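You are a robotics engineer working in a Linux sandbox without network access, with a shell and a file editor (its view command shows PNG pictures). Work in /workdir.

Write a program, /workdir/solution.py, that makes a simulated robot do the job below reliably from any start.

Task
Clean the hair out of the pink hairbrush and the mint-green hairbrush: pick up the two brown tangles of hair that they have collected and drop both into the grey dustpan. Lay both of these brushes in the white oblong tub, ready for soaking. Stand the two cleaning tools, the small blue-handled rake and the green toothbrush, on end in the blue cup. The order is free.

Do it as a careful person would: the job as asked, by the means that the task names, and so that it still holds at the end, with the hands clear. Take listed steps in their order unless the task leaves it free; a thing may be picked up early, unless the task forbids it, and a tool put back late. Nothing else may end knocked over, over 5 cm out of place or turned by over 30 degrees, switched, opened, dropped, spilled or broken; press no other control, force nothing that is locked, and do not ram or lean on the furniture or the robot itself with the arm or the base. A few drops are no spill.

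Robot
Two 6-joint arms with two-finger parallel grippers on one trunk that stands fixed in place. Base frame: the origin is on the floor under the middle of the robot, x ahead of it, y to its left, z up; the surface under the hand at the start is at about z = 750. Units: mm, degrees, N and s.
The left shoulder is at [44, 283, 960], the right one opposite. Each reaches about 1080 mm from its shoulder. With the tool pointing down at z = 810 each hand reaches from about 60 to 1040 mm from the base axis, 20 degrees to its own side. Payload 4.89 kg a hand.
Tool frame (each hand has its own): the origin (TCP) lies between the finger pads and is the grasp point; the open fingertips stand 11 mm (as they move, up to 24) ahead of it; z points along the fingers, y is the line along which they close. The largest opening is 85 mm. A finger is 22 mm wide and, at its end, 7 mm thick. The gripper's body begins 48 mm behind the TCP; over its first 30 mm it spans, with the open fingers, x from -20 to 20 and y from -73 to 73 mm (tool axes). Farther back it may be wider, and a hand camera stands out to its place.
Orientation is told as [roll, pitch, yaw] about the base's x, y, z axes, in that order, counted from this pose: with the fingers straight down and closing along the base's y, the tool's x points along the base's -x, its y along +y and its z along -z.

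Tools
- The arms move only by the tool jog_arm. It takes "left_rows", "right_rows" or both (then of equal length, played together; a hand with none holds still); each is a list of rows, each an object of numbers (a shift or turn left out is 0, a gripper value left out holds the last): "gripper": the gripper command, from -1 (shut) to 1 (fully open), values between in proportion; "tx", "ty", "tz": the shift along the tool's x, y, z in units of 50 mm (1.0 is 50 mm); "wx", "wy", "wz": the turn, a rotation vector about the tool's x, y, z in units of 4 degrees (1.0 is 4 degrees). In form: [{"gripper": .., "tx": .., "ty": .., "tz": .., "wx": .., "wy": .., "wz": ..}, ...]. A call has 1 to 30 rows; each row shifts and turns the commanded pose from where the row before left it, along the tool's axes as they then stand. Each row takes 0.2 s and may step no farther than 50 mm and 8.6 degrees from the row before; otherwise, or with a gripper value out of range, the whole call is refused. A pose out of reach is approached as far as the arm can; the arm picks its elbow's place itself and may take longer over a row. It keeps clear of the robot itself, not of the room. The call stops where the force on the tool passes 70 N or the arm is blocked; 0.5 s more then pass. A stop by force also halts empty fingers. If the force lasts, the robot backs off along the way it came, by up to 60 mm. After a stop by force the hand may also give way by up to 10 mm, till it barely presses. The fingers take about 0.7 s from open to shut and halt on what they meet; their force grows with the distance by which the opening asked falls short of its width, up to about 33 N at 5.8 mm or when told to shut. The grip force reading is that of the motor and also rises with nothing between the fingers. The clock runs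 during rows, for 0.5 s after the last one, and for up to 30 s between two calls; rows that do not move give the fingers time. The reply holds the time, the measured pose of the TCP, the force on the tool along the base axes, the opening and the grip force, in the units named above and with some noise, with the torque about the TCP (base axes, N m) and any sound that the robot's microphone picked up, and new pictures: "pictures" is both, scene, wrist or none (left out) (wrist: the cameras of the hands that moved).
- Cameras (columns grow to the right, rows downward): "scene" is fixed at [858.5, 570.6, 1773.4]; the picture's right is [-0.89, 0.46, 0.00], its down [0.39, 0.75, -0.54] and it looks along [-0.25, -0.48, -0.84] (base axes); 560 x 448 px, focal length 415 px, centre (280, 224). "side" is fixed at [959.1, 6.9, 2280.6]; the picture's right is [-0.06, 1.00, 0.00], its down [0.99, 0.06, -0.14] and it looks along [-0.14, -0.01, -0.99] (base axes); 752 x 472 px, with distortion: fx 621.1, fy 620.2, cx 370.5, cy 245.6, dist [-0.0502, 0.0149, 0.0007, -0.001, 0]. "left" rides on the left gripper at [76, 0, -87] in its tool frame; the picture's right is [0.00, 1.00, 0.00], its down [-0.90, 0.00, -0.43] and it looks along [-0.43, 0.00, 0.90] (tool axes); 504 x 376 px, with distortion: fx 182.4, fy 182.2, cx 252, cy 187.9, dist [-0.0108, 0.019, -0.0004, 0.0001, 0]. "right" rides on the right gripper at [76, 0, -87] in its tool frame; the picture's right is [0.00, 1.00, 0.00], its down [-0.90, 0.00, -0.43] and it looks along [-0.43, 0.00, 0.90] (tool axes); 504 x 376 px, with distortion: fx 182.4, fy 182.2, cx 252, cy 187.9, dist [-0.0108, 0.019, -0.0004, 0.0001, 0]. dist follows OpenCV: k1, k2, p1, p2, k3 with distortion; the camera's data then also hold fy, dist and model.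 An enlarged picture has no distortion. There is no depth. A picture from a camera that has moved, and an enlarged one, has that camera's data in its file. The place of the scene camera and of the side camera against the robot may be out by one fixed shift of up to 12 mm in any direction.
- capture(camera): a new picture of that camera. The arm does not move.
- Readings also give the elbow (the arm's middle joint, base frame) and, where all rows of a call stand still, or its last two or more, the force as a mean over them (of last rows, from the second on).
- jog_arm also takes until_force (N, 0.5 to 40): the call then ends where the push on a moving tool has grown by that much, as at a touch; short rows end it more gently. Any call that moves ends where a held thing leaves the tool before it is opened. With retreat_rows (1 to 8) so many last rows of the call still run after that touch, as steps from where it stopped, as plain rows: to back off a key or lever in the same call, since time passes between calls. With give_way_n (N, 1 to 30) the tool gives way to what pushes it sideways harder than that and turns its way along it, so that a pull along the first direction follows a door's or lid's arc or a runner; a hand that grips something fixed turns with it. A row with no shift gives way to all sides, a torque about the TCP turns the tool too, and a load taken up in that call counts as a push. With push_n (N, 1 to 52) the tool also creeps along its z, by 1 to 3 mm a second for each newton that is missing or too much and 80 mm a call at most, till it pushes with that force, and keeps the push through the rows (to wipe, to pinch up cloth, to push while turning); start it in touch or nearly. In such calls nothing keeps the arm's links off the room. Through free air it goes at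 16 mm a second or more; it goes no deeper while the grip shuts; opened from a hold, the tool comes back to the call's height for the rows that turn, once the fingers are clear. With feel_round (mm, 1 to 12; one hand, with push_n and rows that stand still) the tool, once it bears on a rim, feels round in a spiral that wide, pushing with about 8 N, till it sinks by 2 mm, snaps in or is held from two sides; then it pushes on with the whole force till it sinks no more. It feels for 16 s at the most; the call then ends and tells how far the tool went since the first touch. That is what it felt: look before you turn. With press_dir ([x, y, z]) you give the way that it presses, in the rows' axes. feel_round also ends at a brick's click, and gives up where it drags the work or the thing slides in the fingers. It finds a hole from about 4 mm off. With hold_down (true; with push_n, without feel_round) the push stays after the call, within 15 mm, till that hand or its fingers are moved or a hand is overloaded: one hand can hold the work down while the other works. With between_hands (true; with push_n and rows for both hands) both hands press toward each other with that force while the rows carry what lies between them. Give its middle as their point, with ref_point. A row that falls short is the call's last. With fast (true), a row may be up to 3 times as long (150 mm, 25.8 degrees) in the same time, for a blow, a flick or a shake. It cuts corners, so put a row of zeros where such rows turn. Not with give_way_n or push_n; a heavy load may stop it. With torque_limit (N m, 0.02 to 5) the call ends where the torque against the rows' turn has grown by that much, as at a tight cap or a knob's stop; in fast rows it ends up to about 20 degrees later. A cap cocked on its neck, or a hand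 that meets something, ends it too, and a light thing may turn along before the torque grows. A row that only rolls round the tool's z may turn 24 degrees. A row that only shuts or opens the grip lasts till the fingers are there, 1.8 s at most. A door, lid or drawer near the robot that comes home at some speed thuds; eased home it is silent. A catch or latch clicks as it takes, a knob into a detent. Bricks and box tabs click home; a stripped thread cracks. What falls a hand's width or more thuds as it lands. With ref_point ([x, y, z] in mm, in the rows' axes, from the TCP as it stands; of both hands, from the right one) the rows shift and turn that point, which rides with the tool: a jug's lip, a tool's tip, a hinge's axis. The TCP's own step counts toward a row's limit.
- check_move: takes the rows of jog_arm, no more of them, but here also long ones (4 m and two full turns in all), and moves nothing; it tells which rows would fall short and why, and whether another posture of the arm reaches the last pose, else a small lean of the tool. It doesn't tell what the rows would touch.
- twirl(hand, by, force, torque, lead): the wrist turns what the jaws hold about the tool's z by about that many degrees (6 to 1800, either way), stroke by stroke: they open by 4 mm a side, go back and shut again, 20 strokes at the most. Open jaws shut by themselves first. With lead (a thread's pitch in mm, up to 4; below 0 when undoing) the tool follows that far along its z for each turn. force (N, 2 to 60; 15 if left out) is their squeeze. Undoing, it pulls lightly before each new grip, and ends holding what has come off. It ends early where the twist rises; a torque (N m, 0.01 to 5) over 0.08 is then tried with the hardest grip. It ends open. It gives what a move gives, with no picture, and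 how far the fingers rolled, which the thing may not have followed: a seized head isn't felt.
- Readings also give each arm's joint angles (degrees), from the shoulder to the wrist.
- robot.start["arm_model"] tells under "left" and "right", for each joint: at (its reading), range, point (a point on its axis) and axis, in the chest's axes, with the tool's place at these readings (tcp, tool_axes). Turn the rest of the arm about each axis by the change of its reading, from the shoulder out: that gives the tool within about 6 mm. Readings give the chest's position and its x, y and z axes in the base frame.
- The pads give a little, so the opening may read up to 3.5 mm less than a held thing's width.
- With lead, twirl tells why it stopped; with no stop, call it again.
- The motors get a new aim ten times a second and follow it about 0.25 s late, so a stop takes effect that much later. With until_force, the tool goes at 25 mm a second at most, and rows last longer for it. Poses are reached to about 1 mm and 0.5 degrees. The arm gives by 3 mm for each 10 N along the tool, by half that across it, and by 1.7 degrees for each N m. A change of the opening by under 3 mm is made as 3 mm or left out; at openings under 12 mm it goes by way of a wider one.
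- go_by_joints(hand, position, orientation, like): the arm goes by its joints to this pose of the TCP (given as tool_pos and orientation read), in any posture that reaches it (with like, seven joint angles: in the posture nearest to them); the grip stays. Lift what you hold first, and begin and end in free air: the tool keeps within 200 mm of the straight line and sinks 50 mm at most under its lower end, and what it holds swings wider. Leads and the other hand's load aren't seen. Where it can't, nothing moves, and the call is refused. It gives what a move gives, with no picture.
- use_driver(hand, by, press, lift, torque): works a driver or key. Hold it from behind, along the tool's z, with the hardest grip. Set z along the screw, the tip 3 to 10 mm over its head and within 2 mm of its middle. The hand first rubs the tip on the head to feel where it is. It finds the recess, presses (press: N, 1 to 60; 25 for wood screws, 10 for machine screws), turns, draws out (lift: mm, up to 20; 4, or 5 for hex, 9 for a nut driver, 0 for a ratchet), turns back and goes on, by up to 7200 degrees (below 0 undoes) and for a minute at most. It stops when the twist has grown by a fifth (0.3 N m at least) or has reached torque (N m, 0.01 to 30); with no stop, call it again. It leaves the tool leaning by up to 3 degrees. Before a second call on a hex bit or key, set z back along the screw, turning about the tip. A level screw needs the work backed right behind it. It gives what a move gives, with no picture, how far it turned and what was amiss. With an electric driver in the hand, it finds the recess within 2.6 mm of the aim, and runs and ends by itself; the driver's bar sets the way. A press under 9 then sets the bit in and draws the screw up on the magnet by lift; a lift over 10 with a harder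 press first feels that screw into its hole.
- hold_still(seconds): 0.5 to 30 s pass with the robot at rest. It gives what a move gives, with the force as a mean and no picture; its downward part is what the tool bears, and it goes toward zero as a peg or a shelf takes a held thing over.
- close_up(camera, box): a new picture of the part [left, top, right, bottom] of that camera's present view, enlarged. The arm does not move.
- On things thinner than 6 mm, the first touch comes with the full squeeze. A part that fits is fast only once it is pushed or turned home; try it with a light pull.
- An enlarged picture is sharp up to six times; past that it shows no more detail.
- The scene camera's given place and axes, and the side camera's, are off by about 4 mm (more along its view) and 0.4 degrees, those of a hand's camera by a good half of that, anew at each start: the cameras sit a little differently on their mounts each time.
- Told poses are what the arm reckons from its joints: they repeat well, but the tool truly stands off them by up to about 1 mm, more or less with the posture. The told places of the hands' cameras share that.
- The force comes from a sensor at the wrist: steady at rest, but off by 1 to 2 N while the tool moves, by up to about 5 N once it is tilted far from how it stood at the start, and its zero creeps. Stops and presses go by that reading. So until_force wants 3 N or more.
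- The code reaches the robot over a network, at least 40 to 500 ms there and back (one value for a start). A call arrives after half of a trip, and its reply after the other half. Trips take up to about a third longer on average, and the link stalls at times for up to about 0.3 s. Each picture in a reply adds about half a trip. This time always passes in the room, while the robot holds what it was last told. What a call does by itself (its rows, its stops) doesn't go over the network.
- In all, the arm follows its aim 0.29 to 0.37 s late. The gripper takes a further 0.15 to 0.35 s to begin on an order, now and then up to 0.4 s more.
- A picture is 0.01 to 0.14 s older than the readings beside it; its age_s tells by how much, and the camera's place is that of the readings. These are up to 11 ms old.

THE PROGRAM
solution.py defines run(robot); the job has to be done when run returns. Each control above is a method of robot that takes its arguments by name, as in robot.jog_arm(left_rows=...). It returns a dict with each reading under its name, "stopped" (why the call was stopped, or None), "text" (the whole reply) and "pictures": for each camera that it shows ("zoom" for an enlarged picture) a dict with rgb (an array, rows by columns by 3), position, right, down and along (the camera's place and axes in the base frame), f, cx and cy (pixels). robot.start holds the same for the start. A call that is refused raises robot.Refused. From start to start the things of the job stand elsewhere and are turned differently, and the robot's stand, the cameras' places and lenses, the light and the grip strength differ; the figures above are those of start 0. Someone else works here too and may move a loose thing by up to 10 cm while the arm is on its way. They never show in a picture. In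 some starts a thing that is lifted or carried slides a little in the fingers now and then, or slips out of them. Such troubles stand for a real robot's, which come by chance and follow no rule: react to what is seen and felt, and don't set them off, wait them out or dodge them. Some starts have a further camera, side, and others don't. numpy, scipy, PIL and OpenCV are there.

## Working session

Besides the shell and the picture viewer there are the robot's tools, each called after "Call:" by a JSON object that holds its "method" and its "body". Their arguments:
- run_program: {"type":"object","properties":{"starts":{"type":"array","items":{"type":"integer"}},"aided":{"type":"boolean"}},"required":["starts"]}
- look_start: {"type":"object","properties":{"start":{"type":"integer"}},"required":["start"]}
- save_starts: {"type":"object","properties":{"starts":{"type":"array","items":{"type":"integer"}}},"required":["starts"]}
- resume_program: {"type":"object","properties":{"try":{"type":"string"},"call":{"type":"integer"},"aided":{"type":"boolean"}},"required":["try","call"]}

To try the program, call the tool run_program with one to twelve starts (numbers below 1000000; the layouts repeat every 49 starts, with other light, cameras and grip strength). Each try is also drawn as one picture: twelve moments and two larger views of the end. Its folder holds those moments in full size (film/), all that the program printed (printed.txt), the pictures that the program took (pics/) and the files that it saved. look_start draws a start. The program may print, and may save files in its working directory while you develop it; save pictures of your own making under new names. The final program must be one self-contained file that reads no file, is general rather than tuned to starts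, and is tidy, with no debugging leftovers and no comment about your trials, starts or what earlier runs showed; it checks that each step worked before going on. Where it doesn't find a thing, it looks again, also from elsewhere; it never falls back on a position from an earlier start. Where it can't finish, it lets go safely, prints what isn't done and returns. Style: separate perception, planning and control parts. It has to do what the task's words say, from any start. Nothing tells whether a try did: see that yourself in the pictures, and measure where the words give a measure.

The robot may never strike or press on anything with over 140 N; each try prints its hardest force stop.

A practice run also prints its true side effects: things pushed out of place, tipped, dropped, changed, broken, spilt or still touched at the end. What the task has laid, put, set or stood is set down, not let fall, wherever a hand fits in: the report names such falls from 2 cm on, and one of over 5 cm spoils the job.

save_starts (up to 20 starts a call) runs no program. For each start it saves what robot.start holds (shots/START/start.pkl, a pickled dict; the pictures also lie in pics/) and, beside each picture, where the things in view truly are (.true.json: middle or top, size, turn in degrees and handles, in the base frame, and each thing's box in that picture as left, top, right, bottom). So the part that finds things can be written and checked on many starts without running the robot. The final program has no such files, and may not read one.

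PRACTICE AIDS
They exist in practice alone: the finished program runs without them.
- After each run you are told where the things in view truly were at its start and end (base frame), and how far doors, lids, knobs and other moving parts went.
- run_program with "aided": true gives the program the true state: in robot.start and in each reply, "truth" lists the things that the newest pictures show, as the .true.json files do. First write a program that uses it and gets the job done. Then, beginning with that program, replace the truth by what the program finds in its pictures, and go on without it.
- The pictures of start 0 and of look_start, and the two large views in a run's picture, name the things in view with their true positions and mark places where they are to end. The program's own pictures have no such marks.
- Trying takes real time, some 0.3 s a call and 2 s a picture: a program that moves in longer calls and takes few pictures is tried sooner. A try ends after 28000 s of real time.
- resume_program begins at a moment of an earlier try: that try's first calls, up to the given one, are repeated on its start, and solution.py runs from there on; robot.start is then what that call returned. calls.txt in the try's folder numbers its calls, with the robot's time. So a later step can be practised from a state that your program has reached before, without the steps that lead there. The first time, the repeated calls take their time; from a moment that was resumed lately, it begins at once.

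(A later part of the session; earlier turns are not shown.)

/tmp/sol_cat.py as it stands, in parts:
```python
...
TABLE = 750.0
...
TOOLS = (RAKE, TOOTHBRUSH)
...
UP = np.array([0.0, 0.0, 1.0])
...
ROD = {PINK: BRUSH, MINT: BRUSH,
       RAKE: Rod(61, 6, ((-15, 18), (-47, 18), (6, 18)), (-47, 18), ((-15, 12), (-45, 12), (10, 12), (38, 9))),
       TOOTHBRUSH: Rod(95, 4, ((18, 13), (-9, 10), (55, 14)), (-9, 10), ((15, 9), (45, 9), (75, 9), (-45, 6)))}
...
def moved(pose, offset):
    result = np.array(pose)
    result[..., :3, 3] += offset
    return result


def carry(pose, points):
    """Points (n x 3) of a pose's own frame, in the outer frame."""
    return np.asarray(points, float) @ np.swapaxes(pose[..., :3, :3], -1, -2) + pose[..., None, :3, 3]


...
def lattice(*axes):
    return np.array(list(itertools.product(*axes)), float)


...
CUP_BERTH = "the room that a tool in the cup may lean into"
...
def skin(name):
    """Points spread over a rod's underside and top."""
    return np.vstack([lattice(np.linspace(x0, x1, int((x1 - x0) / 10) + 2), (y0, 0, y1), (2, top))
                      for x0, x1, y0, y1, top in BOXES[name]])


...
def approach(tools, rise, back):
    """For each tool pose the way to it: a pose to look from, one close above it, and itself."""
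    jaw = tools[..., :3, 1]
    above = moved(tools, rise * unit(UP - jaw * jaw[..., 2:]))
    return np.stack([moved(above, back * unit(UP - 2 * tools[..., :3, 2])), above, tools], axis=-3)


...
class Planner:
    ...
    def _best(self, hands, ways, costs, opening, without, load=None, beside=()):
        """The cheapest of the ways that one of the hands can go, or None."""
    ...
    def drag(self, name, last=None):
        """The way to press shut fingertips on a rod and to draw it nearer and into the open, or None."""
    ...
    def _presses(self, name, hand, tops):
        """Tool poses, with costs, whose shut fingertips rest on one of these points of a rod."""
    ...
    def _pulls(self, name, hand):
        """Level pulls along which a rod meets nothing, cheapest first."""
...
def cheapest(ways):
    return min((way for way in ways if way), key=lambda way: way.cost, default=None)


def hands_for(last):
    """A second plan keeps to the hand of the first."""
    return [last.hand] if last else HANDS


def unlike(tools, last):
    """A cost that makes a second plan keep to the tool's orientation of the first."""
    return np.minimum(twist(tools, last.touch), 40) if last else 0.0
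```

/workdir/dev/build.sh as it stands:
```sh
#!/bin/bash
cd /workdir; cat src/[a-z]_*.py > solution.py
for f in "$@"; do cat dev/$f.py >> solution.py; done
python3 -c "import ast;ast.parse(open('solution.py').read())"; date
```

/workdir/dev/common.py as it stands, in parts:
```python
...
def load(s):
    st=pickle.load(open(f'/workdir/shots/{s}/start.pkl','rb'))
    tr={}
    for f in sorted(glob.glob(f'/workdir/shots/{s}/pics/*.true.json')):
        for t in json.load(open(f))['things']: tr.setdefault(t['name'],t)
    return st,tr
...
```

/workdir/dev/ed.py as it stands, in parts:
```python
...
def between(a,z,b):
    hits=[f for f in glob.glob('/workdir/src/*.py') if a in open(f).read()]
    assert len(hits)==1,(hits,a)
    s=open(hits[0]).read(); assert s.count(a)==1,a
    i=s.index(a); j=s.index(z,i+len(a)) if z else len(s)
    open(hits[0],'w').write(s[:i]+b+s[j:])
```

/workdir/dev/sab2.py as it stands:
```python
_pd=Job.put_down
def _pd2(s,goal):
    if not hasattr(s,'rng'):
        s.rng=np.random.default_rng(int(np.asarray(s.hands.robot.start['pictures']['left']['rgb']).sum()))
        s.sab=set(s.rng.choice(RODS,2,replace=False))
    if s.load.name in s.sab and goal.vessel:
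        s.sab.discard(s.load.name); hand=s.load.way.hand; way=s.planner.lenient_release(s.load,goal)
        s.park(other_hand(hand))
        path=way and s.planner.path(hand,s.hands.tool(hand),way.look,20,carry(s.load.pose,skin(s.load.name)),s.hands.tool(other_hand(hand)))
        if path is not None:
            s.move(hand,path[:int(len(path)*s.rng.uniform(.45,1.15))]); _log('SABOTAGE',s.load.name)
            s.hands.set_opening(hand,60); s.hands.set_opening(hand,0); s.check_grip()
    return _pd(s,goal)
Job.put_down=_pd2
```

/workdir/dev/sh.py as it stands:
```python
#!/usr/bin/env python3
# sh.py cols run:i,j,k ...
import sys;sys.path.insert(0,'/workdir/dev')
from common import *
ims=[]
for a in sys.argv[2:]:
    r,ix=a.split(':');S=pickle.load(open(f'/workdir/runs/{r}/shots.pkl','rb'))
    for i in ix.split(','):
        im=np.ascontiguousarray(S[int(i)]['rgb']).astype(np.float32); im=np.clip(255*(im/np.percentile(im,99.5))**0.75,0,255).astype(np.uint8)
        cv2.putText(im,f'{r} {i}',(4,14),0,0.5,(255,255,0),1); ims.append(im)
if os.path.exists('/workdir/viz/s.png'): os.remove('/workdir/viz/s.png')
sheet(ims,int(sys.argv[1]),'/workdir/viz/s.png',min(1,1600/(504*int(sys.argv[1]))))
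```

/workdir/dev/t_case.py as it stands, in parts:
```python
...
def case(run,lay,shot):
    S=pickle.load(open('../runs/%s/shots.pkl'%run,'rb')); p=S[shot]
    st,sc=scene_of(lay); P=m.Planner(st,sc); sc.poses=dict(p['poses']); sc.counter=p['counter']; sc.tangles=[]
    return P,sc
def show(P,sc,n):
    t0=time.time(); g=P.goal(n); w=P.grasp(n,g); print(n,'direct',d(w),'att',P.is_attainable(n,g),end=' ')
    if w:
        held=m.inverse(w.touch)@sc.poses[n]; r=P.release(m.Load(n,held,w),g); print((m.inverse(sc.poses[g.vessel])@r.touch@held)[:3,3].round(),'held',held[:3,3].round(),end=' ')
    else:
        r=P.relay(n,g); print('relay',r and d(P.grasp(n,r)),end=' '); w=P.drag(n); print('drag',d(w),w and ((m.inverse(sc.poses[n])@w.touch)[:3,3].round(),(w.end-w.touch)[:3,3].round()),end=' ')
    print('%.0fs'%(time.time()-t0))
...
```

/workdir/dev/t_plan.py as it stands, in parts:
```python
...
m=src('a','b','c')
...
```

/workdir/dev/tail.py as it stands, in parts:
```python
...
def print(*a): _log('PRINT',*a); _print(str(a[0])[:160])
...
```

```bash
cd /workdir/dev; cat ed.py; cat t_case.py | head -50; cat > /tmp/e1.py <<'EOF'
from ed import *
between('''    def drag(self, name, last=None):''','''    def _presses(self, name, hand, tops):''','''    def drag(self, name, last=None):
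        """The way to set shut fingertips on or behind a rod and to draw it nearer and into the open, or None."""
        options = []
        for hand in hands_for(last):
            for points, pull, pull_cost in self._purchases(name, self._pulls(name, hand)):
                tools, costs = self._presses(name, hand, points)
                ways = np.concatenate([approach(tools, 20, 85), moved(tools, pull)[:, None]], axis=1)
                options.append(self._best([hand], ways, costs + pull_cost + unlike(tools, last), 0, (name, CUP_BERTH)))
                if options[-1]:
                    break
        return cheapest(options)

    def _purchases(self, name, pulls):
        """The best pulls, each with places for the fingertips. A tool rolls under them, so it is rather pushed."""
        pose, tops = self.scene.poses[name], np.insert(ROD[name].tops, 1, 0, axis=1)
        pushes = []
        for pull, cost in pulls:
            along, across, _ = pull @ pose[:3, :3]
            if name in TOOLS and not is_propped(pose) and abs(across) > abs(along):
                pushes.append(([(tops[0, 0] - 24 * along / abs(across), -24 * np.sign(across), 0)], pull, cost - 50))
        return pushes[:8] + [(tops, pull, cost) for pull, cost in pulls[:8]]

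''')
EOF
sed -n 1,30p ed.py
```

```text
import glob
def rep(a,b,n=1):
    hits=[f for f in glob.glob('/workdir/src/*.py') if a in open(f).read()]
    assert len(hits)==1,(hits,a)
    s=open(hits[0]).read(); assert s.count(a)==n,(s.count(a),a)
    open(hits[0],'w').write(s.replace(a,b))
def between(a,z,b):
    hits=[f for f in glob.glob('/workdir/src/*.py') if a in open(f).read()]
    assert len(hits)==1,(hits,a)
    s=open(hits[0]).read(); assert s.count(a)==1,a
    i=s.index(a); j=s.index(z,i+len(a)) if z else len(s)
    open(hits[0],'w').write(s[:i]+b+s[j:])
from t_plan import *
import pickle
def case(run,lay,shot):
    S=pickle.load(open('../runs/%s/shots.pkl'%run,'rb')); p=S[shot]
    st,sc=scene_of(lay); P=m.Planner(st,sc); sc.poses=dict(p['poses']); sc.counter=p['counter']; sc.tangles=[]
    return P,sc
def show(P,sc,n):
    t0=time.time(); g=P.goal(n); w=P.grasp(n,g); print(n,'direct',d(w),'att',P.is_attainable(n,g),end=' ')
    if w:
        held=m.inverse(w.touch)@sc.poses[n]; r=P.release(m.Load(n,held,w),g); print((m.inverse(sc.poses[g.vessel])@r.touch@held)[:3,3].round(),'held',held[:3,3].round(),end=' ')
    else:
        r=P.relay(n,g); print('relay',r and d(P.grasp(n,r)),end=' '); w=P.drag(n); print('drag',d(w),w and ((m.inverse(sc.poses[n])@w.touch)[:3,3].round(),(w.end-w.touch)[:3,3].round()),end=' ')
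    print('%.0fs'%(time.time()-t0))
if __name__=='__main__':
  P,sc=case('023_start167',20,44); show(P,sc,m.MINT)
  P,sc=case('023_start151',4,60); sc.poses[m.TOOTHBRUSH]=m.flat(417,12,3,777)@m.turn('y',-16); show(P,sc,m.TOOTHBRUSH)
  for y,yaw in((0,0),(0,20),(-32,0),(15,12)):
    P,sc=case('023_start167',20,44); sc.poses[m.MINT]=sc.poses[m.TUB]@m.flat(0,y,yaw,0); sc.poses[m.PINK]=m.flat(700,0,90); show(P,sc,m.PINK)
  P,sc=case('023_start167',20,44); sc.poses[m.MINT]=sc.poses[m.TUB]@m.flat(0,0,90,74); sc.poses[m.PINK]=m.flat(700,0,90); show(P,sc,m.PINK); show(P,sc,m.MINT)
  P,sc=case('023_start167',20,44); sc.poses[m.MINT]=sc.poses[m.TUB]@m.flat(0,0,60,30); sc.poses[m.PINK]=m.flat(700,0,90); show(P,sc,m.PINK)
  g=P.goal(m.PINK)._replace(poses=np.zeros((0,4,4)),costs=np.zeros(0)); print(P.lenient_release(m.Load(m.PINK,m.DOWN,m.bare_ways(['left'],[m.DOWN],44)[0]),g))
import glob
def rep(a,b,n=1):
    hits=[f for f in glob.glob('/workdir/src/*.py') if a in open(f).read()]
    assert len(hits)==1,(hits,a)
    s=open(hits[0]).read(); assert s.count(a)==n,(s.count(a),a)
    open(hits[0],'w').write(s.replace(a,b))
def between(a,z,b):
    hits=[f for f in glob.glob('/workdir/src/*.py') if a in open(f).read()]
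    assert len(hits)==1,(hits,a)
    s=open(hits[0]).read(); assert s.count(a)==1,a
    i=s.index(a); j=s.index(z,i+len(a)) if z else len(s)
    open(hits[0],'w').write(s[:i]+b+s[j:])
```

```bash
cd /workdir/dev; cat >> /tmp/e1.py <<'EOF'
rep('''    def _presses(self, name, hand, tops):
        """Tool poses, with costs, whose shut fingertips rest on one of these points of a rod."""
        pose = self.scene.poses[name]
        which, swerve, tilt, spin = lattice(range(len(tops)),''','''    def _presses(self, name, hand, points):
        """Tool poses, with costs, whose shut fingertips rest on one of these points of a rod's frame."""
        pose = self.scene.poses[name]
        which, swerve, tilt, spin = lattice(range(len(points)),''')
rep('''carry(pose, np.insert(tops, 1, 0, axis=1))[which.astype(int)]''','''carry(pose, points)[which.astype(int)]''')
rep('''lattice((-80, -60, -40, -15), [13]))''','''lattice((-80, -60, -40, -15), [0], [13]))''')
rep('''        is_propped = pose[2, 3] > TABLE + 8
        points = carry(pose, skin(name)) + 12 * is_propped * UP
''','''        points = carry(pose, skin(name)) + 12 * is_propped(pose) * UP
''')
rep('''def bare_ways(hands, tools, opening):''','''def is_propped(pose):
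    return pose[2, 3] > TABLE + 8


def bare_ways(hands, tools, opening):''')
EOF
PYTHONPATH=. python3 /tmp/e1.py; ./build.sh; python3 lint.py; cat > /tmp/t2.py <<'EOF'
from t_case import *
P,sc=case('024_start165',18,79); sc.standing={m.RAKE:None}; sc.poses.pop(m.RAKE,None); show(P,sc,m.TOOTHBRUSH)
P,sc=case('024_start166',19,73); sc.standing={m.RAKE:None}; sc.poses.pop(m.RAKE,None); show(P,sc,m.TOOTHBRUSH)
sc.poses[m.RAKE]=sc.poses.pop(m.TOOTHBRUSH); sc.standing={}; show(P,sc,m.RAKE)
EOF
PYTHONPATH=. timeout 500 python3 /tmp/t2.py
```

```text
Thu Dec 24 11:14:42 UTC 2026
unused []
unknown set()
unused in update {'goal'}
long [] lines 1876Traceback (most recent call last):
  File "/tmp/t2.py", line 1, in <module>
    from t_case import *
  File "/workdir/dev/t_case.py", line 1, in <module>
    from t_plan import *
  File "/workdir/dev/t_plan.py", line 1, in <module>
    from common import *
  File "/workdir/dev/common.py", line 1, in <module>
    import pickle, json, glob, numpy as np, cv2, os
ModuleNotFoundError: No module named 'cv2'
```

```bash
cd /workdir/dev; PYTHONPATH=.:$PYTHONPATH timeout 550 python3 /tmp/t2.py
```

```text
toothbrush direct None att True relay None drag r t45 c83 (array([ 10., -16.,  22.]), array([-126.,  -34.,    0.])) 0s
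toothbrush direct None att True relay None drag r t45 c72 (array([  9., -13.,  22.]), array([-130.,    0.,    0.])) 0s
rake direct None att True relay None drag r t50 c86 (array([-28., -11.,  21.]), array([-126.,   34.,    0.])) 0s
```

```bash
cd /workdir/dev; sed -e 's/set(s.rng.choice(RODS,2,replace=False))/set(TOOLS)/; s/uniform(.45,1.15)/uniform(.85,1.15)/' sab2.py > sab3.py; ./build.sh tail sab3; python3 - <<'EOF'
import json,glob
for s in range(35):
    T={}
    for f in glob.glob(f'/workdir/shots/{s}/**/*.true.json',recursive=True):
        d=json.load(open(f)); d=d if isinstance(d,list) else d.get('things',d)
        for t in d: T[t['name']]=t
    c=lambda n:[round(x) for x in (T[n].get('centre') or T[n].get('top'))[:2]] if n in T else None
    print(s,'cup',c('plastic cup'),'rake',c('brush-cleaning rake'),'tb',c('old toothbrush'))
EOF
```

```text
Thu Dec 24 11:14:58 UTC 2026
0 cup [1047, -305] rake [485, 385] tb [516, 304]
1 cup [885, -268] rake [533, 399] tb [476, 181]
2 cup [774, -378] rake [505, 271] tb [348, 204]
3 cup [742, -324] rake [489, 354] tb [475, 135]
4 cup [497, -251] rake [293, 280] tb [302, 209]
5 cup [649, -323] rake [319, -14] tb [276, 212]
6 cup [876, -262] rake [610, 273] tb [472, 358]
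7 cup [1062, -299] rake [634, 371] tb [701, 223]
8 cup [975, -314] rake [572, 171] tb [543, 300]
9 cup [824, -313] rake [521, 318] tb [444, 267]
10 cup [811, -352] rake [410, 348] tb [412, 204]
11 cup [787, -332] rake [453, 350] tb [330, 145]
12 cup [589, -302] rake [399, 309] tb [325, 54]
13 cup [946, -240] rake [509, 291] tb [667, 165]
14 cup [957, -235] rake [549, 367] tb [685, 205]
15 cup [1066, -308] rake [505, 371] tb [685, 216]
16 cup [986, -360] rake [369, 322] tb [341, 113]
17 cup [734, -262] rake [346, 221] tb [495, 251]
18 cup [1118, -319] rake [596, 334] tb [500, 156]
19 cup [1071, -243] rake [558, 410] tb [480, 195]
20 cup [707, -398] rake [430, 279] tb [308, 313]
21 cup [906, -218] rake [526, 264] tb [335, 267]
22 cup [893, -338] rake [426, 200] tb [349, 320]
23 cup [1044, -78] rake [443, 360] tb [517, 317]
24 cup [834, -283] rake [520, 229] tb [419, 104]
25 cup [722, -235] rake [558, 356] tb [434, 203]
26 cup [674, -203] rake [680, 236] tb [515, 470]
27 cup [763, -118] rake [509, 201] tb [595, 327]
28 cup [571, -331] rake [333, 287] tb [330, 145]
29 cup [715, -420] rake [373, 338] tb [568, -4]
30 cup [603, -245] rake [468, 328] tb [387, 127]
31 cup [951, -356] rake [508, 331] tb [329, -5]
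32 cup [883, -219] rake [663, 327] tb [472, 307]
33 cup [742, -267] rake [558, 411] tb [419, 398]
34 cup [995, -257] rake [436, 325] tb [616, 172]
```

Call:
{"method": "run_program", "body": {"starts": [165,166,196,203,211,219,230,204], "aided": true}}

```text
start 165: the program ran to its end; ended at 897 s after 366 calls; force stops 0; side effects: hair rake was dropped, not set down; picture: runs/025_start165/film.png
truly, at the start (base frame, mm): round hair tangle middle [793.0, -269.0, 781.0]; dustpan middle [614.0, -253.0, 782.0], turned 92.0 degrees; long hair tangle middle [839.0, 66.0, 794.0]; pink hairbrush middle [859.0, -334.0, 764.0], turned 135.0 degrees; soaking tub top [937.0, 230.0, 753.0], turned -177.0 degrees; mint hairbrush middle [868.0, 55.0, 764.0], turned 170.0 degrees; brush-cleaning rake middle [596.0, 334.0, 757.0], turned -44.0 degrees; plastic cup middle [1118.0, -319.0, 800.0], turned 80.0 degrees; old toothbrush middle [500.0, 156.0, 758.0], turned -89.0 degrees
truly, at the end (base frame, mm): round hair tangle middle [662.0, -215.0, 759.0]; dustpan middle [614.0, -253.0, 782.0], turned 92.0 degrees; long hair tangle middle [558.0, -204.0, 758.0]; pink hairbrush middle [944.0, 270.0, 768.0], turned 4.0 degrees; soaking tub top [937.0, 230.0, 753.0], turned -177.0 degrees; mint hairbrush middle [939.0, 194.0, 768.0], turned -177.0 degrees; brush-cleaning rake middle [1139.0, -358.0, 756.0], turned -143.0 degrees; plastic cup middle [1121.0, -318.0, 800.0], turned 81.0 degrees; old toothbrush middle [1139.0, -320.0, 840.0], turned -5.0 degrees
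truly, parts that move: top right table drawer slides from 0 (shut) to 344 (open) mm: 0 at the start, 0 to 0 on the way, 0 at the end; centre table drawer slides from 0 (shut) to 344 (open) mm: 0 at the start, 0 to 0 on the way, 0 at the end; middle right table drawer slides from 0 (shut) to 344 (open) mm: 0 at the start, 0 to 0 on the way, 0 at the end; top left table drawer slides from 0 (shut) to 344 (open) mm: 0 at the start, 0 to 0 on the way, 0 at the end
rake: it is not in the fingers
rake: there is no way to take it
toothbrush: it is not in the fingers
rake: there is no way to take it
rake: there is no way to take it
rake: there is no way to take it
rake: there is no way to take it
rake: there is no way to take it
Not done: rake

start 166: the program ran to its end; ended at 741 s after 307 calls; force stops 0; side effects: none; picture: runs/025_start166/film.png
truly, at the start (base frame, mm): round hair tangle middle [808.0, -234.0, 781.0]; dustpan middle [543.0, -104.0, 782.0], turned 101.0 degrees; long hair tangle middle [857.0, 87.0, 794.0]; pink hairbrush middle [899.0, -248.0, 764.0], turned 170.0 degrees; soaking tub top [938.0, 405.0, 753.0], turned 46.0 degrees; mint hairbrush middle [885.0, 72.0, 764.0], turned 162.0 degrees; brush-cleaning rake middle [558.0, 410.0, 757.0], turned 101.0 degrees; plastic cup middle [1071.0, -243.0, 800.0], turned 85.0 degrees; old toothbrush middle [480.0, 195.0, 758.0], turned 0.0 degrees
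truly, at the end (base frame, mm): round hair tangle middle [504.0, -75.0, 759.0]; dustpan middle [543.0, -104.0, 782.0], turned 101.0 degrees; long hair tangle middle [548.0, -47.0, 759.0]; pink hairbrush middle [920.0, 425.0, 768.0], turned 47.0 degrees; soaking tub top [938.0, 405.0, 753.0], turned 46.0 degrees; mint hairbrush middle [963.0, 382.0, 768.0], turned -129.0 degrees; brush-cleaning rake middle [1087.0, -241.0, 812.0], turned -179.0 degrees; plastic cup middle [1075.0, -240.0, 800.0], turned 86.0 degrees; old toothbrush middle [1084.0, -242.0, 845.0], turned 0.0 degrees
truly, parts that move: top right table drawer slides from 0 (shut) to 344 (open) mm: 0 at the start, 0 to 0 on the way, 0 at the end; centre table drawer slides from 0 (shut) to 344 (open) mm: 0 at the start, 0 to 0 on the way, 0 at the end; middle right table drawer slides from 0 (shut) to 344 (open) mm: 0 at the start, 0 to 0 on the way, 0 at the end
rake: it is not in the fingers
rake: the hand was stopped short
toothbrush: it is not in the fingers
The job is done.

start 196: the program ran to its end; ended at 745 s after 342 calls; force stops 0; side effects: none; picture: runs/025_start196/film.png
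truly, at the start (base frame, mm): round hair tangle middle [908.0, -377.0, 781.0]; dustpan middle [547.0, -15.0, 782.0], turned -3.0 degrees; long hair tangle middle [874.0, -37.0, 794.0]; pink hairbrush middle [820.0, -348.0, 764.0], turned -19.0 degrees; soaking tub top [832.0, 279.0, 753.0], turned -45.0 degrees; mint hairbrush middle [852.0, -16.0, 764.0], turned -33.0 degrees; brush-cleaning rake middle [485.0, 385.0, 757.0], turned 32.0 degrees; plastic cup middle [1047.0, -305.0, 800.0], turned 63.0 degrees; old toothbrush middle [516.0, 304.0, 758.0], turned -171.0 degrees
truly, at the end (base frame, mm): round hair tangle middle [590.0, -59.0, 759.0]; dustpan middle [547.0, -15.0, 782.0], turned -3.0 degrees; long hair tangle middle [584.0, 7.0, 759.0]; pink hairbrush middle [853.0, 294.0, 768.0], turned -52.0 degrees; soaking tub top [832.0, 279.0, 753.0], turned -45.0 degrees; mint hairbrush middle [802.0, 250.0, 768.0], turned -48.0 degrees; brush-cleaning rake middle [1057.0, -305.0, 808.0], turned -173.0 degrees; plastic cup middle [1047.0, -305.0, 800.0], turned 63.0 degrees; old toothbrush middle [1055.0, -308.0, 844.0], turned 5.0 degrees
truly, parts that move: centre table drawer slides from 0 (shut) to 344 (open) mm: 0 at the start, 0 to 0 on the way, 0 at the end; top right table drawer slides from 0 (shut) to 344 (open) mm: 0 at the start, 0 to 0 on the way, 0 at the end
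pink hairbrush: it is not in the fingers
rake: it is not in the fingers
toothbrush: it is not in the fingers
toothbrush: it is not in the fingers
The job is done.

start 203: the program ran to its end; ended at 506 s after 242 calls; force stops 0; side effects: none; picture: runs/025_start203/film.png
truly, at the start (base frame, mm): round hair tangle middle [850.0, -355.0, 781.0]; dustpan middle [558.0, -43.0, 782.0], turned 9.0 degrees; long hair tangle middle [928.0, 16.0, 794.0]; pink hairbrush middle [863.0, -263.0, 764.0], turned -99.0 degrees; soaking tub top [859.0, 463.0, 753.0], turned -40.0 degrees; mint hairbrush middle [908.0, 40.0, 764.0], turned -40.0 degrees; brush-cleaning rake middle [634.0, 371.0, 757.0], turned 69.0 degrees; plastic cup middle [1062.0, -299.0, 800.0], turned -62.0 degrees; old toothbrush middle [701.0, 223.0, 758.0], turned 161.0 degrees
truly, at the end (base frame, mm): round hair tangle middle [611.0, -77.0, 759.0]; dustpan middle [558.0, -43.0, 782.0], turned 9.0 degrees; long hair tangle middle [591.0, -13.0, 759.0]; pink hairbrush middle [882.0, 491.0, 768.0], turned -42.0 degrees; soaking tub top [859.0, 463.0, 753.0], turned -40.0 degrees; mint hairbrush middle [835.0, 440.0, 768.0], turned -41.0 degrees; brush-cleaning rake middle [1074.0, -299.0, 808.0], turned 176.0 degrees; plastic cup middle [1064.0, -299.0, 800.0], turned -63.0 degrees; old toothbrush middle [1072.0, -301.0, 844.0], turned -2.0 degrees
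truly, parts that move: top right table drawer slides from 0 (shut) to 344 (open) mm: 0 at the start, 0 to 0 on the way, 0 at the end; middle right table drawer slides from 0 (shut) to 344 (open) mm: 0 at the start, 0 to 0 on the way, 0 at the end
rake: it is not in the fingers
toothbrush: it is not in the fingers
The job is done.

start 211: the program ran to its end; ended at 906 s after 395 calls; force stops 0; side effects: none; picture: runs/025_start211/film.png
truly, at the start (base frame, mm): round hair tangle middle [865.0, -175.0, 781.0]; dustpan middle [626.0, -112.0, 782.0], turned 84.0 degrees; long hair tangle middle [990.0, 64.0, 794.0]; pink hairbrush middle [957.0, -168.0, 764.0], turned -177.0 degrees; soaking tub top [787.0, 444.0, 753.0], turned -15.0 degrees; mint hairbrush middle [966.0, 42.0, 764.0], turned 53.0 degrees; brush-cleaning rake middle [505.0, 371.0, 757.0], turned 82.0 degrees; plastic cup middle [1066.0, -308.0, 800.0], turned 37.0 degrees; old toothbrush middle [685.0, 216.0, 758.0], turned 90.0 degrees; soaking tub middle [787.0, 444.0, 787.0], turned -15.0 degrees
truly, at the end (base frame, mm): round hair tangle middle [586.0, -67.0, 759.0]; dustpan middle [626.0, -112.0, 782.0], turned 84.0 degrees; long hair tangle middle [685.0, -74.0, 759.0]; pink hairbrush middle [800.0, 483.0, 768.0], turned 164.0 degrees; soaking tub top [787.0, 444.0, 753.0], turned -15.0 degrees; mint hairbrush middle [779.0, 411.0, 768.0], turned 168.0 degrees; brush-cleaning rake middle [1137.0, -371.0, 756.0], turned 167.0 degrees; plastic cup middle [1066.0, -308.0, 800.0], turned 37.0 degrees; old toothbrush middle [1084.0, -309.0, 840.0], turned 0.0 degrees
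truly, parts that move: top right table drawer slides from 0 (shut) to 344 (open) mm: 0 at the start, 0 to 0 on the way, 0 at the end; hair dryer switch slides from 0 (shut) to 24 (open) mm: -0 at the start, -0 to -0 on the way, -0 at the end; centre table drawer slides from 0 (shut) to 344 (open) mm: 0 at the start, 0 to 0 on the way, 0 at the end
rake: it is not in the fingers
rake: there is no way to take it
toothbrush: it is not in the fingers
toothbrush: the toothbrush didn't come along
rake: there is no way to take it
rake: there is no way to take it
rake: there is no way to take it
rake: there is no way to take it
rake: there is no way to take it
Not done: rake

start 219: the program ran to its end; ended at 883 s after 394 calls; force stops 0; side effects: none; picture: runs/025_start219/film.png
truly, at the start (base frame, mm): round hair tangle middle [755.0, -82.0, 781.0]; dustpan middle [562.0, -24.0, 782.0], turned 97.0 degrees; long hair tangle middle [906.0, 150.0, 794.0]; pink hairbrush middle [846.0, -95.0, 764.0], turned 171.0 degrees; soaking tub top [711.0, 431.0, 753.0], turned 149.0 degrees; mint hairbrush middle [937.0, 140.0, 764.0], turned 173.0 degrees; brush-cleaning rake middle [443.0, 360.0, 757.0], turned -89.0 degrees; plastic cup middle [1044.0, -78.0, 800.0], turned 89.0 degrees; old toothbrush middle [517.0, 317.0, 758.0], turned 97.0 degrees; soaking tub middle [711.0, 431.0, 787.0], turned 149.0 degrees
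truly, at the end (base frame, mm): round hair tangle middle [517.0, 16.0, 759.0]; dustpan middle [562.0, -24.0, 782.0], turned 97.0 degrees; long hair tangle middle [591.0, 17.0, 759.0]; pink hairbrush middle [689.0, 394.0, 768.0], turned -33.0 degrees; soaking tub top [711.0, 431.0, 753.0], turned 149.0 degrees; mint hairbrush middle [742.0, 453.0, 768.0], turned 149.0 degrees; brush-cleaning rake middle [1089.0, -130.0, 756.0], turned -164.0 degrees; plastic cup middle [1043.0, -71.0, 800.0], turned 91.0 degrees; old toothbrush middle [1061.0, -66.0, 840.0], turned 10.0 degrees
truly, parts that move: top right table drawer slides from 0 (shut) to 344 (open) mm: 0 at the start, 0 to 0 on the way, 0 at the end; centre table drawer slides from 0 (shut) to 344 (open) mm: 0 at the start, 0 to 0 on the way, 0 at the end
rake: it is not in the fingers
rake: the rake is no longer where it was
rake: the rake is no longer where it was
rake: the rake is no longer where it was
rake: the rake is no longer where it was
rake: the rake is no longer where it was
rake: the rake is no longer where it was
toothbrush: it is not in the fingers
Not done: rake

start 230: the program ran to its end; ended at 828 s after 356 calls; force stops 0; side effects: none; picture: runs/025_start230/film.png
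truly, at the start (base frame, mm): round hair tangle middle [901.0, -124.0, 781.0]; dustpan middle [548.0, -119.0, 782.0], turned -86.0 degrees; long hair tangle middle [946.0, 93.0, 794.0]; pink hairbrush middle [811.0, -104.0, 764.0], turned -13.0 degrees; soaking tub top [906.0, 421.0, 753.0], turned -71.0 degrees; mint hairbrush middle [977.0, 88.0, 764.0], turned -179.0 degrees; brush-cleaning rake middle [436.0, 325.0, 757.0], turned -168.0 degrees; plastic cup middle [995.0, -257.0, 800.0], turned -24.0 degrees; old toothbrush middle [616.0, 172.0, 758.0], turned 8.0 degrees
truly, at the end (base frame, mm): round hair tangle middle [598.0, -154.0, 762.0]; dustpan middle [548.0, -119.0, 782.0], turned -86.0 degrees; long hair tangle middle [493.0, -158.0, 759.0]; pink hairbrush middle [879.0, 409.0, 768.0], turned -72.0 degrees; soaking tub top [906.0, 421.0, 753.0], turned -71.0 degrees; mint hairbrush middle [940.0, 432.0, 768.0], turned -72.0 degrees; brush-cleaning rake middle [1006.0, -257.0, 808.0], turned -179.0 degrees; plastic cup middle [995.0, -257.0, 800.0], turned -23.0 degrees; old toothbrush middle [1003.0, -261.0, 844.0], turned -11.0 degrees
truly, parts that move: centre table drawer slides from 0 (shut) to 344 (open) mm: 0 at the start, 0 to 0 on the way, 0 at the end; top right table drawer slides from 0 (shut) to 344 (open) mm: 0 at the start, 0 to 0 on the way, 0 at the end
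rake: it is not in the fingers
toothbrush: it is not in the fingers
toothbrush: it is not in the fingers
toothbrush: it is not in the fingers
The job is done.

start 204: the program ran to its end; ended at 985 s after 473 calls; force stops 0; side effects: none; picture: runs/025_start204/film.png
truly, at the start (base frame, mm): round hair tangle middle [1106.0, -97.0, 781.0]; dustpan middle [603.0, -127.0, 782.0], turned -120.0 degrees; long hair tangle middle [1062.0, 120.0, 794.0]; pink hairbrush middle [1016.0, -118.0, 764.0], turned 12.0 degrees; soaking tub top [781.0, 282.0, 753.0], turned 82.0 degrees; mint hairbrush middle [1060.0, 89.0, 764.0], turned 96.0 degrees; brush-cleaning rake middle [572.0, 171.0, 757.0], turned 147.0 degrees; plastic cup middle [975.0, -314.0, 800.0], turned -174.0 degrees; old toothbrush middle [543.0, 300.0, 758.0], turned -37.0 degrees; soaking tub middle [781.0, 282.0, 787.0], turned 82.0 degrees
truly, at the end (base frame, mm): round hair tangle middle [534.0, -142.0, 761.0]; dustpan middle [603.0, -127.0, 782.0], turned -120.0 degrees; long hair tangle middle [625.0, -182.0, 759.0]; pink hairbrush middle [821.0, 277.0, 768.0], turned 83.0 degrees; soaking tub top [781.0, 282.0, 753.0], turned 82.0 degrees; mint hairbrush middle [747.0, 288.0, 768.0], turned 83.0 degrees; brush-cleaning rake middle [988.0, -314.0, 812.0], turned 178.0 degrees; plastic cup middle [975.0, -314.0, 800.0], turned -174.0 degrees; old toothbrush middle [1069.0, -270.0, 758.0], turned -3.0 degrees
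truly, parts that move: top right table drawer slides from 0 (shut) to 344 (open) mm: 0 at the start, 0 to 0 on the way, 0 at the end; middle right table drawer slides from 0 (shut) to 344 (open) mm: 0 at the start, 0 to 0 on the way, 0 at the end; centre table drawer slides from 0 (shut) to 344 (open) mm: 0 at the start, 0 to 0 on the way, 0 at the end
rake: it is not in the fingers
toothbrush: it is not in the fingers
toothbrush: the toothbrush was not found
toothbrush: the toothbrush was not found
toothbrush: the toothbrush was not found
toothbrush: the toothbrush was not found
toothbrush: the toothbrush was not found
toothbrush: the toothbrush was not found
Not done: toothbrush
```

```bash
cd /workdir/dev; grep -n "PRINT\|SABOT" ../runs/025_start219/log.txt | head -4;  grep -n "PRINT\|SABOT" ../runs/025_start204/log.txt | head -6; grep "rake\|shot" ../runs/025_start219/log.txt | awk '$1>290 && $1<420' | cut -c1-130; echo; grep "toothbrush\|shot" ../runs/025_start204/log.txt | awk '$1>590 && $1<720' | cut -c1-130
```

```text
191: 287.1  680 SABOTAGE rake
194: 290.3  685 PRINT rake: it is not in the fingers
231: 340.4  802 PRINT rake: the rake is no longer where it was
274: 401.1  937 PRINT rake: the rake is no longer where it was
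200: 324.5  786 SABOTAGE rake
203: 328.7  793 PRINT rake: it is not in the fingers
302: 476.3 1098 SABOTAGE toothbrush
305: 479.9 1103 PRINT toothbrush: it is not in the fingers
357: 556.6 1267 PRINT toothbrush: the toothbrush was not found
408: 630.0 1439 PRINT toothbrush: the toothbrush was not found
 290.3  685 PRINT rake: it is not in the fingers
 292.7  689 #141 close_up right survey shot 46
 292.7  689       TRUTH brush-cleaning rake ([1088.0, -130.0, 756.0], -164.0, 179)
 295.2  694 #143 close_up right survey shot 47
 297.7  699 #145 close_up left survey shot 48
 300.2  704 #147 close_up left survey shot 49
 300.2  717       locate rake [1086. -126.  750.] -163 score 0.39 err 0.5 -4.7 0.5
 300.2  720       locate rake [1087. -125.  750.] -164 score 0.71 err -0.4 -4.9 0.4
 300.2  720       locate rake [442.  19. 750.] -78 score 0.15 err 579.9 -321.0 85.8
 300.2  721       locate rake [738. 208. 750.] -102 score 0.22 err 243.1 -421.3 62.2
 300.2  722       locate rake [641. 578. 750.] -37 score 0.22 err 234.3 -803.5 127.0
 322.4  750 #150 capture right survey/search shot 50
 322.4  751 #151 close_up right survey/search shot 51
 324.2  754 #153 capture right survey/search shot 52
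 324.2  755 #154 close_up right survey/search shot 53
 326.5  759 #156 capture right survey/search shot 54
 326.5  760 #157 close_up right survey/search shot 55
 326.5  765       locate rake [1087. -128.  750.] -163 score 0.85 err 0.7 -2.2 0.5
 326.5  784       propped rake [1087. -128.  750.] -163 pitch 0 score 0.85 err 0.4 -2.0 0.8
 340.4  802 #159 capture right draw_nearer/press_on/home_in shot 56
 340.4  802       locate rake [1089. -129.  750.] -165 score 0.46 err -1.0 -0.4 -1.0
 340.4  802 PRINT rake: the rake is no longer where it was
 343.9  807 #161 close_up right survey shot 57
 346.4  811 #163 close_up right survey shot 58
 349.3  816 #165 close_up left survey shot 59
 351.8  821 #167 close_up left survey shot 60
 351.8  849       locate rake [1087. -125.  750.] -163 score 0.37 err -0.6 -4.9 0.8
 351.8  853       locate rake [1088. -125.  750.] -163 score 0.71 err -1.0 -5.0 1.0
 351.8  854       locate rake [444.  15. 750.] -81 score 0.15 err 579.0 -317.3 82.7
 351.8  855       locate rake [738. 614. 750.] 102 score 0.21 err 131.2 -811.2 -93.9
 351.8  856       locate rake [635. 410. 750.] -36 score 0.22 err 286.8 -643.8 127.9
 375.5  884 #170 capture right survey/search shot 61
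 375.5  885 #171 close_up right survey/search shot 62
 377.3  888 #173 capture right survey/search shot 63
 377.3  889 #174 close_up right survey/search shot 64
 379.5  893 #176 capture right survey/search shot 65
 379.5  894 #177 close_up right survey/search shot 66
 379.5  896       locate rake [1086. -128.  750.] -163 score 0.85 err 1.2 -1.9 1.2
 379.5  905       propped rake [1086. -129.  750.] -163 pitch 0 score 0.85 err 1.4 -1.9 1.3
 394.2  923 #179 capture right draw_nearer/press_on/home_in shot 67
 394.2  924       locate rake [1089. -130.  750.] -166 score 0.51 err -1.2 -0.0 -1.7
 396.9  929 #181 capture right draw_nearer/press_on/home_in shot 68
 396.9  929       MOVED rake
 401.1  937 #184 capture right draw_nearer/press_on/home_in shot 69
 401.1  937       locate rake [1089. -129.  750.] -165 score 0.51 err -1.2 -0.2 -1.2
 401.1  937 PRINT rake: the rake is no longer where it was
 404.7  943 #186 close_up right survey shot 70
 407.2  947 #188 close_up right survey shot 71
 409.9  953 #190 close_up left survey shot 72
 412.4  957 #192 close_up left survey shot 73
 412.4  969       locate rake [1087. -126.  750.] -163 score 0.36 err -0.8 -4.5 0.8
 412.4  972       locate rake [1087. -125.  750.] -164 score 0.73 err -0.5 -4.9 0.3
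 412.4  973       locate rake [438.  45. 750.] -81 score 0.15 err 576.2 -347.2 82.7
 412.4  973       locate rake [738. 206. 750.] -102 score 0.22 err 243.6 -418.9 61.6
 412.4  974       locate rake [1097. -197.  750.] 104 score 0.25 err 10.0 66.7 -92.2

 590.4 1327 #270 capture right survey/search shot 105
 590.4 1328 #271 close_up right survey/search shot 106
 592.9 1333 #273 capture right survey/search shot 107
 592.9 1334 #274 close_up right survey/search shot 108
 592.9 1337       locate toothbrush [1070. -271.  750.] 177 score 0.44 err -0.6 0.7 -0.0
 592.9 1351       propped toothbrush [1073. -271.  745.] 177 pitch -3 score 0.47 err -3.9 0.6 0.2
 604.2 1364 #276 capture right survey/search shot 109
 604.2 1365 #277 close_up right survey/search shot 110
 606.2 1368 #279 capture right survey/search shot 111
 606.2 1370 #280 close_up right survey/search shot 112
 609.6 1376 #282 capture right survey/search shot 113
 609.6 1378 #283 close_up right survey/search shot 114
 609.6 1380       locate toothbrush [1070. -270.  750.] 177 score 0.47 err -0.5 0.1 0.2
 609.6 1404       propped toothbrush [1069. -270.  750.] 177 pitch 0 score 0.47 err 0.1 0.1 0.2
 624.3 1423 #285 capture right survey/search/look_into_cup shot 115
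 624.3 1425 #286 close_up right survey/search/look_into_cup shot 116
 627.5 1430 #288 capture right survey/search/look_into_cup shot 117
 627.5 1432 #289 close_up right survey/search/look_into_cup shot 118
 630.0 1437 #291 capture right survey/search/look_into_cup shot 119
 630.0 1438 #292 close_up right survey/search/look_into_cup shot 120
 630.0 1439 PRINT toothbrush: the toothbrush was not found
 633.5 1444 #294 close_up right survey shot 121
 636.5 1450 #296 close_up right survey shot 122
 639.2 1456 #298 close_up left survey shot 123
 642.8 1463 #300 close_up left survey shot 124
 642.8 1476       locate toothbrush [1067. -270.  750.] 177 score 0.60 err 1.5 -0.4 0.3
 663.4 1503 #303 capture right survey/search shot 125
 663.4 1505 #304 close_up right survey/search shot 126
 665.6 1509 #306 capture right survey/search shot 127
 665.6 1510 #307 close_up right survey/search shot 128
 668.1 1514 #309 capture right survey/search shot 129
 668.1 1516 #310 close_up right survey/search shot 130
 668.1 1517       locate toothbrush [1073. -271.  750.] 177 score 0.44 err -3.7 0.5 0.3
 668.1 1526       propped toothbrush [1071. -270.  741.] 177 pitch -9 score 0.46 err -1.8 0.4 0.3
 679.9 1539 #312 capture right survey/search shot 131
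 679.9 1541 #313 close_up right survey/search shot 132
 682.1 1544 #315 capture right survey/search shot 133
 682.1 1546 #316 close_up right survey/search shot 134
 684.5 1550 #318 capture right survey/search shot 135
 684.5 1551 #319 close_up right survey/search shot 136
 684.5 1555       locate toothbrush [1070. -270.  750.] 177 score 0.47 err -0.6 0.1 0.3
 684.5 1578       propped toothbrush [1069. -270.  751.] 177 pitch 0 score 0.47 err -0.4 0.3 0.2
 699.0 1596 #321 capture right survey/search/look_into_cup shot 137
 699.0 1598 #322 close_up right survey/search/look_into_cup shot 138
 701.3 1602 #324 capture right survey/search/look_into_cup shot 139
 701.3 1603 #325 close_up right survey/search/look_into_cup shot 140
 704.7 1608 #327 capture right survey/search/look_into_cup shot 141
 704.7 1609 #328 close_up right survey/search/look_into_cup shot 142
 704.7 1610 PRINT toothbrush: the toothbrush was not found
 708.8 1615 #330 close_up right survey shot 143
 711.6 1620 #332 close_up right survey shot 144
 714.6 1626 #334 close_up left survey shot 145
 718.2 1631 #336 close_up left survey shot 146
 718.2 1647       locate toothbrush [1068. -270.  750.] 176 score 0.50 err 1.2 0.4 -0.6
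 718.2 1648       locate toothbrush [1067. -269.  750.] 177 score 0.48 err 1.9 -0.8 0.1
 718.2 1649       locate toothbrush [ 448. -472.  750.] 89 score 0.25 err 609.7 234.0 -88.2
 718.2 1650       locate toothbrush [729. 330. 750.] 76 score 0.33 err 370.8 -581.7 -100.9
 718.2 1650       locate toothbrush [1072. -269.  750.] -178 score 0.47 err -2.6 -0.7 5.3
```

```bash
cd /workdir/runs; python3 - <<'EOF'
import glob,re
for f in sorted(glob.glob('01[5-9]*/log.txt')+glob.glob('02*/log.txt')):
    L=open(f).read().splitlines()
    for i,l in enumerate(L):
        if 'not in the fingers' in l and not any('SABOT' in x for x in L[max(0,i-5):i]):
            prev=[x for x in L[:i] if ' jog ' in x][-1]
            print(f[:12],l.split('PRINT')[1][:16],re.sub(r'\s+',' ',prev)[:170])
EOF
```

```text
016_start10/  mint hairbrush:  149.1 453 #68 jog l 7 pick_up/withdraw [961.4, -41.1, 809.5] [12, -39, -87] w 0.0 F [1.3, 0.8, -1.0] stopped in row 3 (left hand): the held thing left the tool; the comm
016_start4/l  toothbrush: it   305.7 783 #164 jog l 7 pick_up/withdraw [731.4, 58.6, 870.3] [0, 28, 31] w 0.0 F [-0.5, 2.4, 0.7] stopped in row 7 (left hand): the held thing left the tool; the command
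019_start14/  letting go: it   282.6 811 #134 jog l 11 let_go_safely [858.4, 30.0, 878.3] [0, 20, 90] w 0.0 F [-0.8, 0.1, 1.0] stopped in row 11 (left hand): the held thing left the tool; the commande
019_start23/  toothbrush: it   314.8 807 #164 jog l 4 put_down/home_in/hover [1008.3, -79.3, 1009.1] [0, -56, -30] w 0.0 F [-1.1, -2.2, 0.8] stopped in row 4 (left hand): the held thing left the tool;
020_start49/  toothbrush: it   383.9 861 #159 jog r 7 pick_up/withdraw [487.1, 297.0, 843.7] [0, 28, -172] w 0.0 F [0.4, 0.1, -0.4] stopped in row 5 (right hand): the held thing left the tool; the com
020_start56/  toothbrush: it   583.0 1234 #254 jog r 20 put_down/home_in [842.7, -15.9, 956.2] [-26, -4, 82] w 0.0 F [-0.3, 1.2, 0.0] stopped in row 11 (right hand): the held thing left the tool; the 
020_start58/  pink hairbrush:  200.9 544 #92 jog l 7 pick_up/withdraw [827.4, -161.4, 813.8] [-10, -10, 29] w 0.0 F [0.8, 0.2, -0.5] stopped in row 3 (left hand): the held thing left the tool; the com
021_start69/  mint hairbrush:  144.4 435 #65 jog l 7 pick_up/withdraw [606.8, -154.9, 883.5] [10, 0, 94] w 0.0 F [0.5, 0.0, 0.0] 
022_start108  mint hairbrush:  183.7 443 #74 jog l 7 pick_up/withdraw [961.4, -30.7, 818.3] [-15, 49, 86] w 0.0 F [0.5, -0.6, -0.1] stopped in row 4 (left hand): the held thing left the tool; the comm
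022_start111  toothbrush: it   356.8 803 #165 jog l 7 pick_up/withdraw [687.9, 174.2, 834.3] [0, 28, 22] w 0.0 F [-0.8, -0.3, -0.4] stopped in row 5 (left hand): the held thing left the tool; the comm
023_start154  toothbrush: it   297.1 811 #143 jog r 21 [897.4, -146.3, 976.5] [-25, -15, 57] w 0.0 F [-0.5, 0.0, -0.4] stopped in row 15 (right hand): the held thing left the tool; the commanded pose 
023_start157  toothbrush: it   367.8 1104 #171 jog r 7 pick_up/withdraw [736.4, -183.1, 876.1] [0, 28, 29] w 0.0 F [-0.1, -1.3, 1.0] stopped in row 7 (right hand): the held thing left the tool; the co
023_start167  mint hairbrush:  185.7 694 #91 jog l 8 pick_up/withdraw [605.9, -165.8, 884.1] [10, -10, 92] w 0.0 F [-0.2, 0.3, -0.5] 
023_start167  mint hairbrush:  267.8 925 #123 jog l 3 put_down/home_in [633.3, 409.2, 967.6] [22, -9, -71] w 0.0 F [0.0, 0.1, -0.3] 
024_start160  toothbrush: it   373.9 963 #164 jog l 7 put_down/home_in [603.4, 169.1, 871.7] [0, 0, -30] w 0.0 F [0.6, -0.5, 0.5] stopped in row 7 (left hand): the held thing left the tool; the comman
024_start161  toothbrush: it   576.8 1314 #211 jog r 28 put_down/home_in [809.4, -30.1, 931.6] [0, 0, 71] w 0.0 F [-0.5, -0.2, -0.4] stopped in row 6 (right hand): the held thing left the tool; the co
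024_start163  toothbrush: it   515.6 1326 #197 jog r 7 pick_up/withdraw [350.0, 141.0, 841.5] [0, 28, 70] w 0.0 F [1.1, 0.7, -1.2] stopped in row 5 (right hand): the held thing left the tool; the comm
024_start164  toothbrush: it   472.8 1131 #199 jog l 10 [565.7, 75.8, 922.5] [7, 10, -46] w 0.0 F [0.6, -1.4, 0.3] stopped in row 4 (left hand): the held thing left the tool; the commanded pose is now
024_start168  mint hairbrush:  151.7 426 #65 jog l 7 pick_up/withdraw [706.0, 129.1, 815.1] [-10, 0, 176] w 0.0 F [0.0, -0.2, -0.2] stopped in row 3 (left hand): the held thing left the tool; the comm
024_start177  toothbrush: it   460.4 1172 #200 jog l 9 put_down/home_in [495.2, 53.0, 880.5] [0, 26, -32] w 0.0 F [-0.7, -0.1, -0.1] stopped in row 1 (left hand): the held thing left the tool; the com
025_start196  pink hairbrush:  231.7 570 #103 jog l 6 put_down/home_in/hover [816.7, 283.8, 877.5] [20, -9, -48] w 0.0 F [-1.0, -0.1, -1.4] stopped in row 6 (left hand): the held thing left the tool; 
025_start196  toothbrush: it   617.7 1303 #282 jog r 7 pick_up/withdraw [696.7, -280.3, 876.4] [0, 28, 0] w 0.0 F [0.0, 1.0, 0.0] stopped in row 7 (right hand): the held thing left the tool; the comma
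025_start230  toothbrush: it   483.4 1095 #208 jog l 7 pick_up/withdraw [599.8, 169.4, 837.6] [0, 0, 8] w 0.0 F [-0.7, -0.1, -0.7] stopped in row 5 (left hand): the held thing left the tool; the comma
025_start230  toothbrush: it   596.5 1293 #258 jog r 7 pick_up/withdraw [695.2, 98.9, 847.8] [0, 28, -29] w 0.0 F [-0.1, -1.5, 0.1] stopped in row 6 (right hand): the held thing left the tool; the com
```

```bash
cd /workdir/dev; python3 sh.py 3 025_start219:56,67,68 025_start204:126,128,130 >/dev/null
```

```text
(no output)
```

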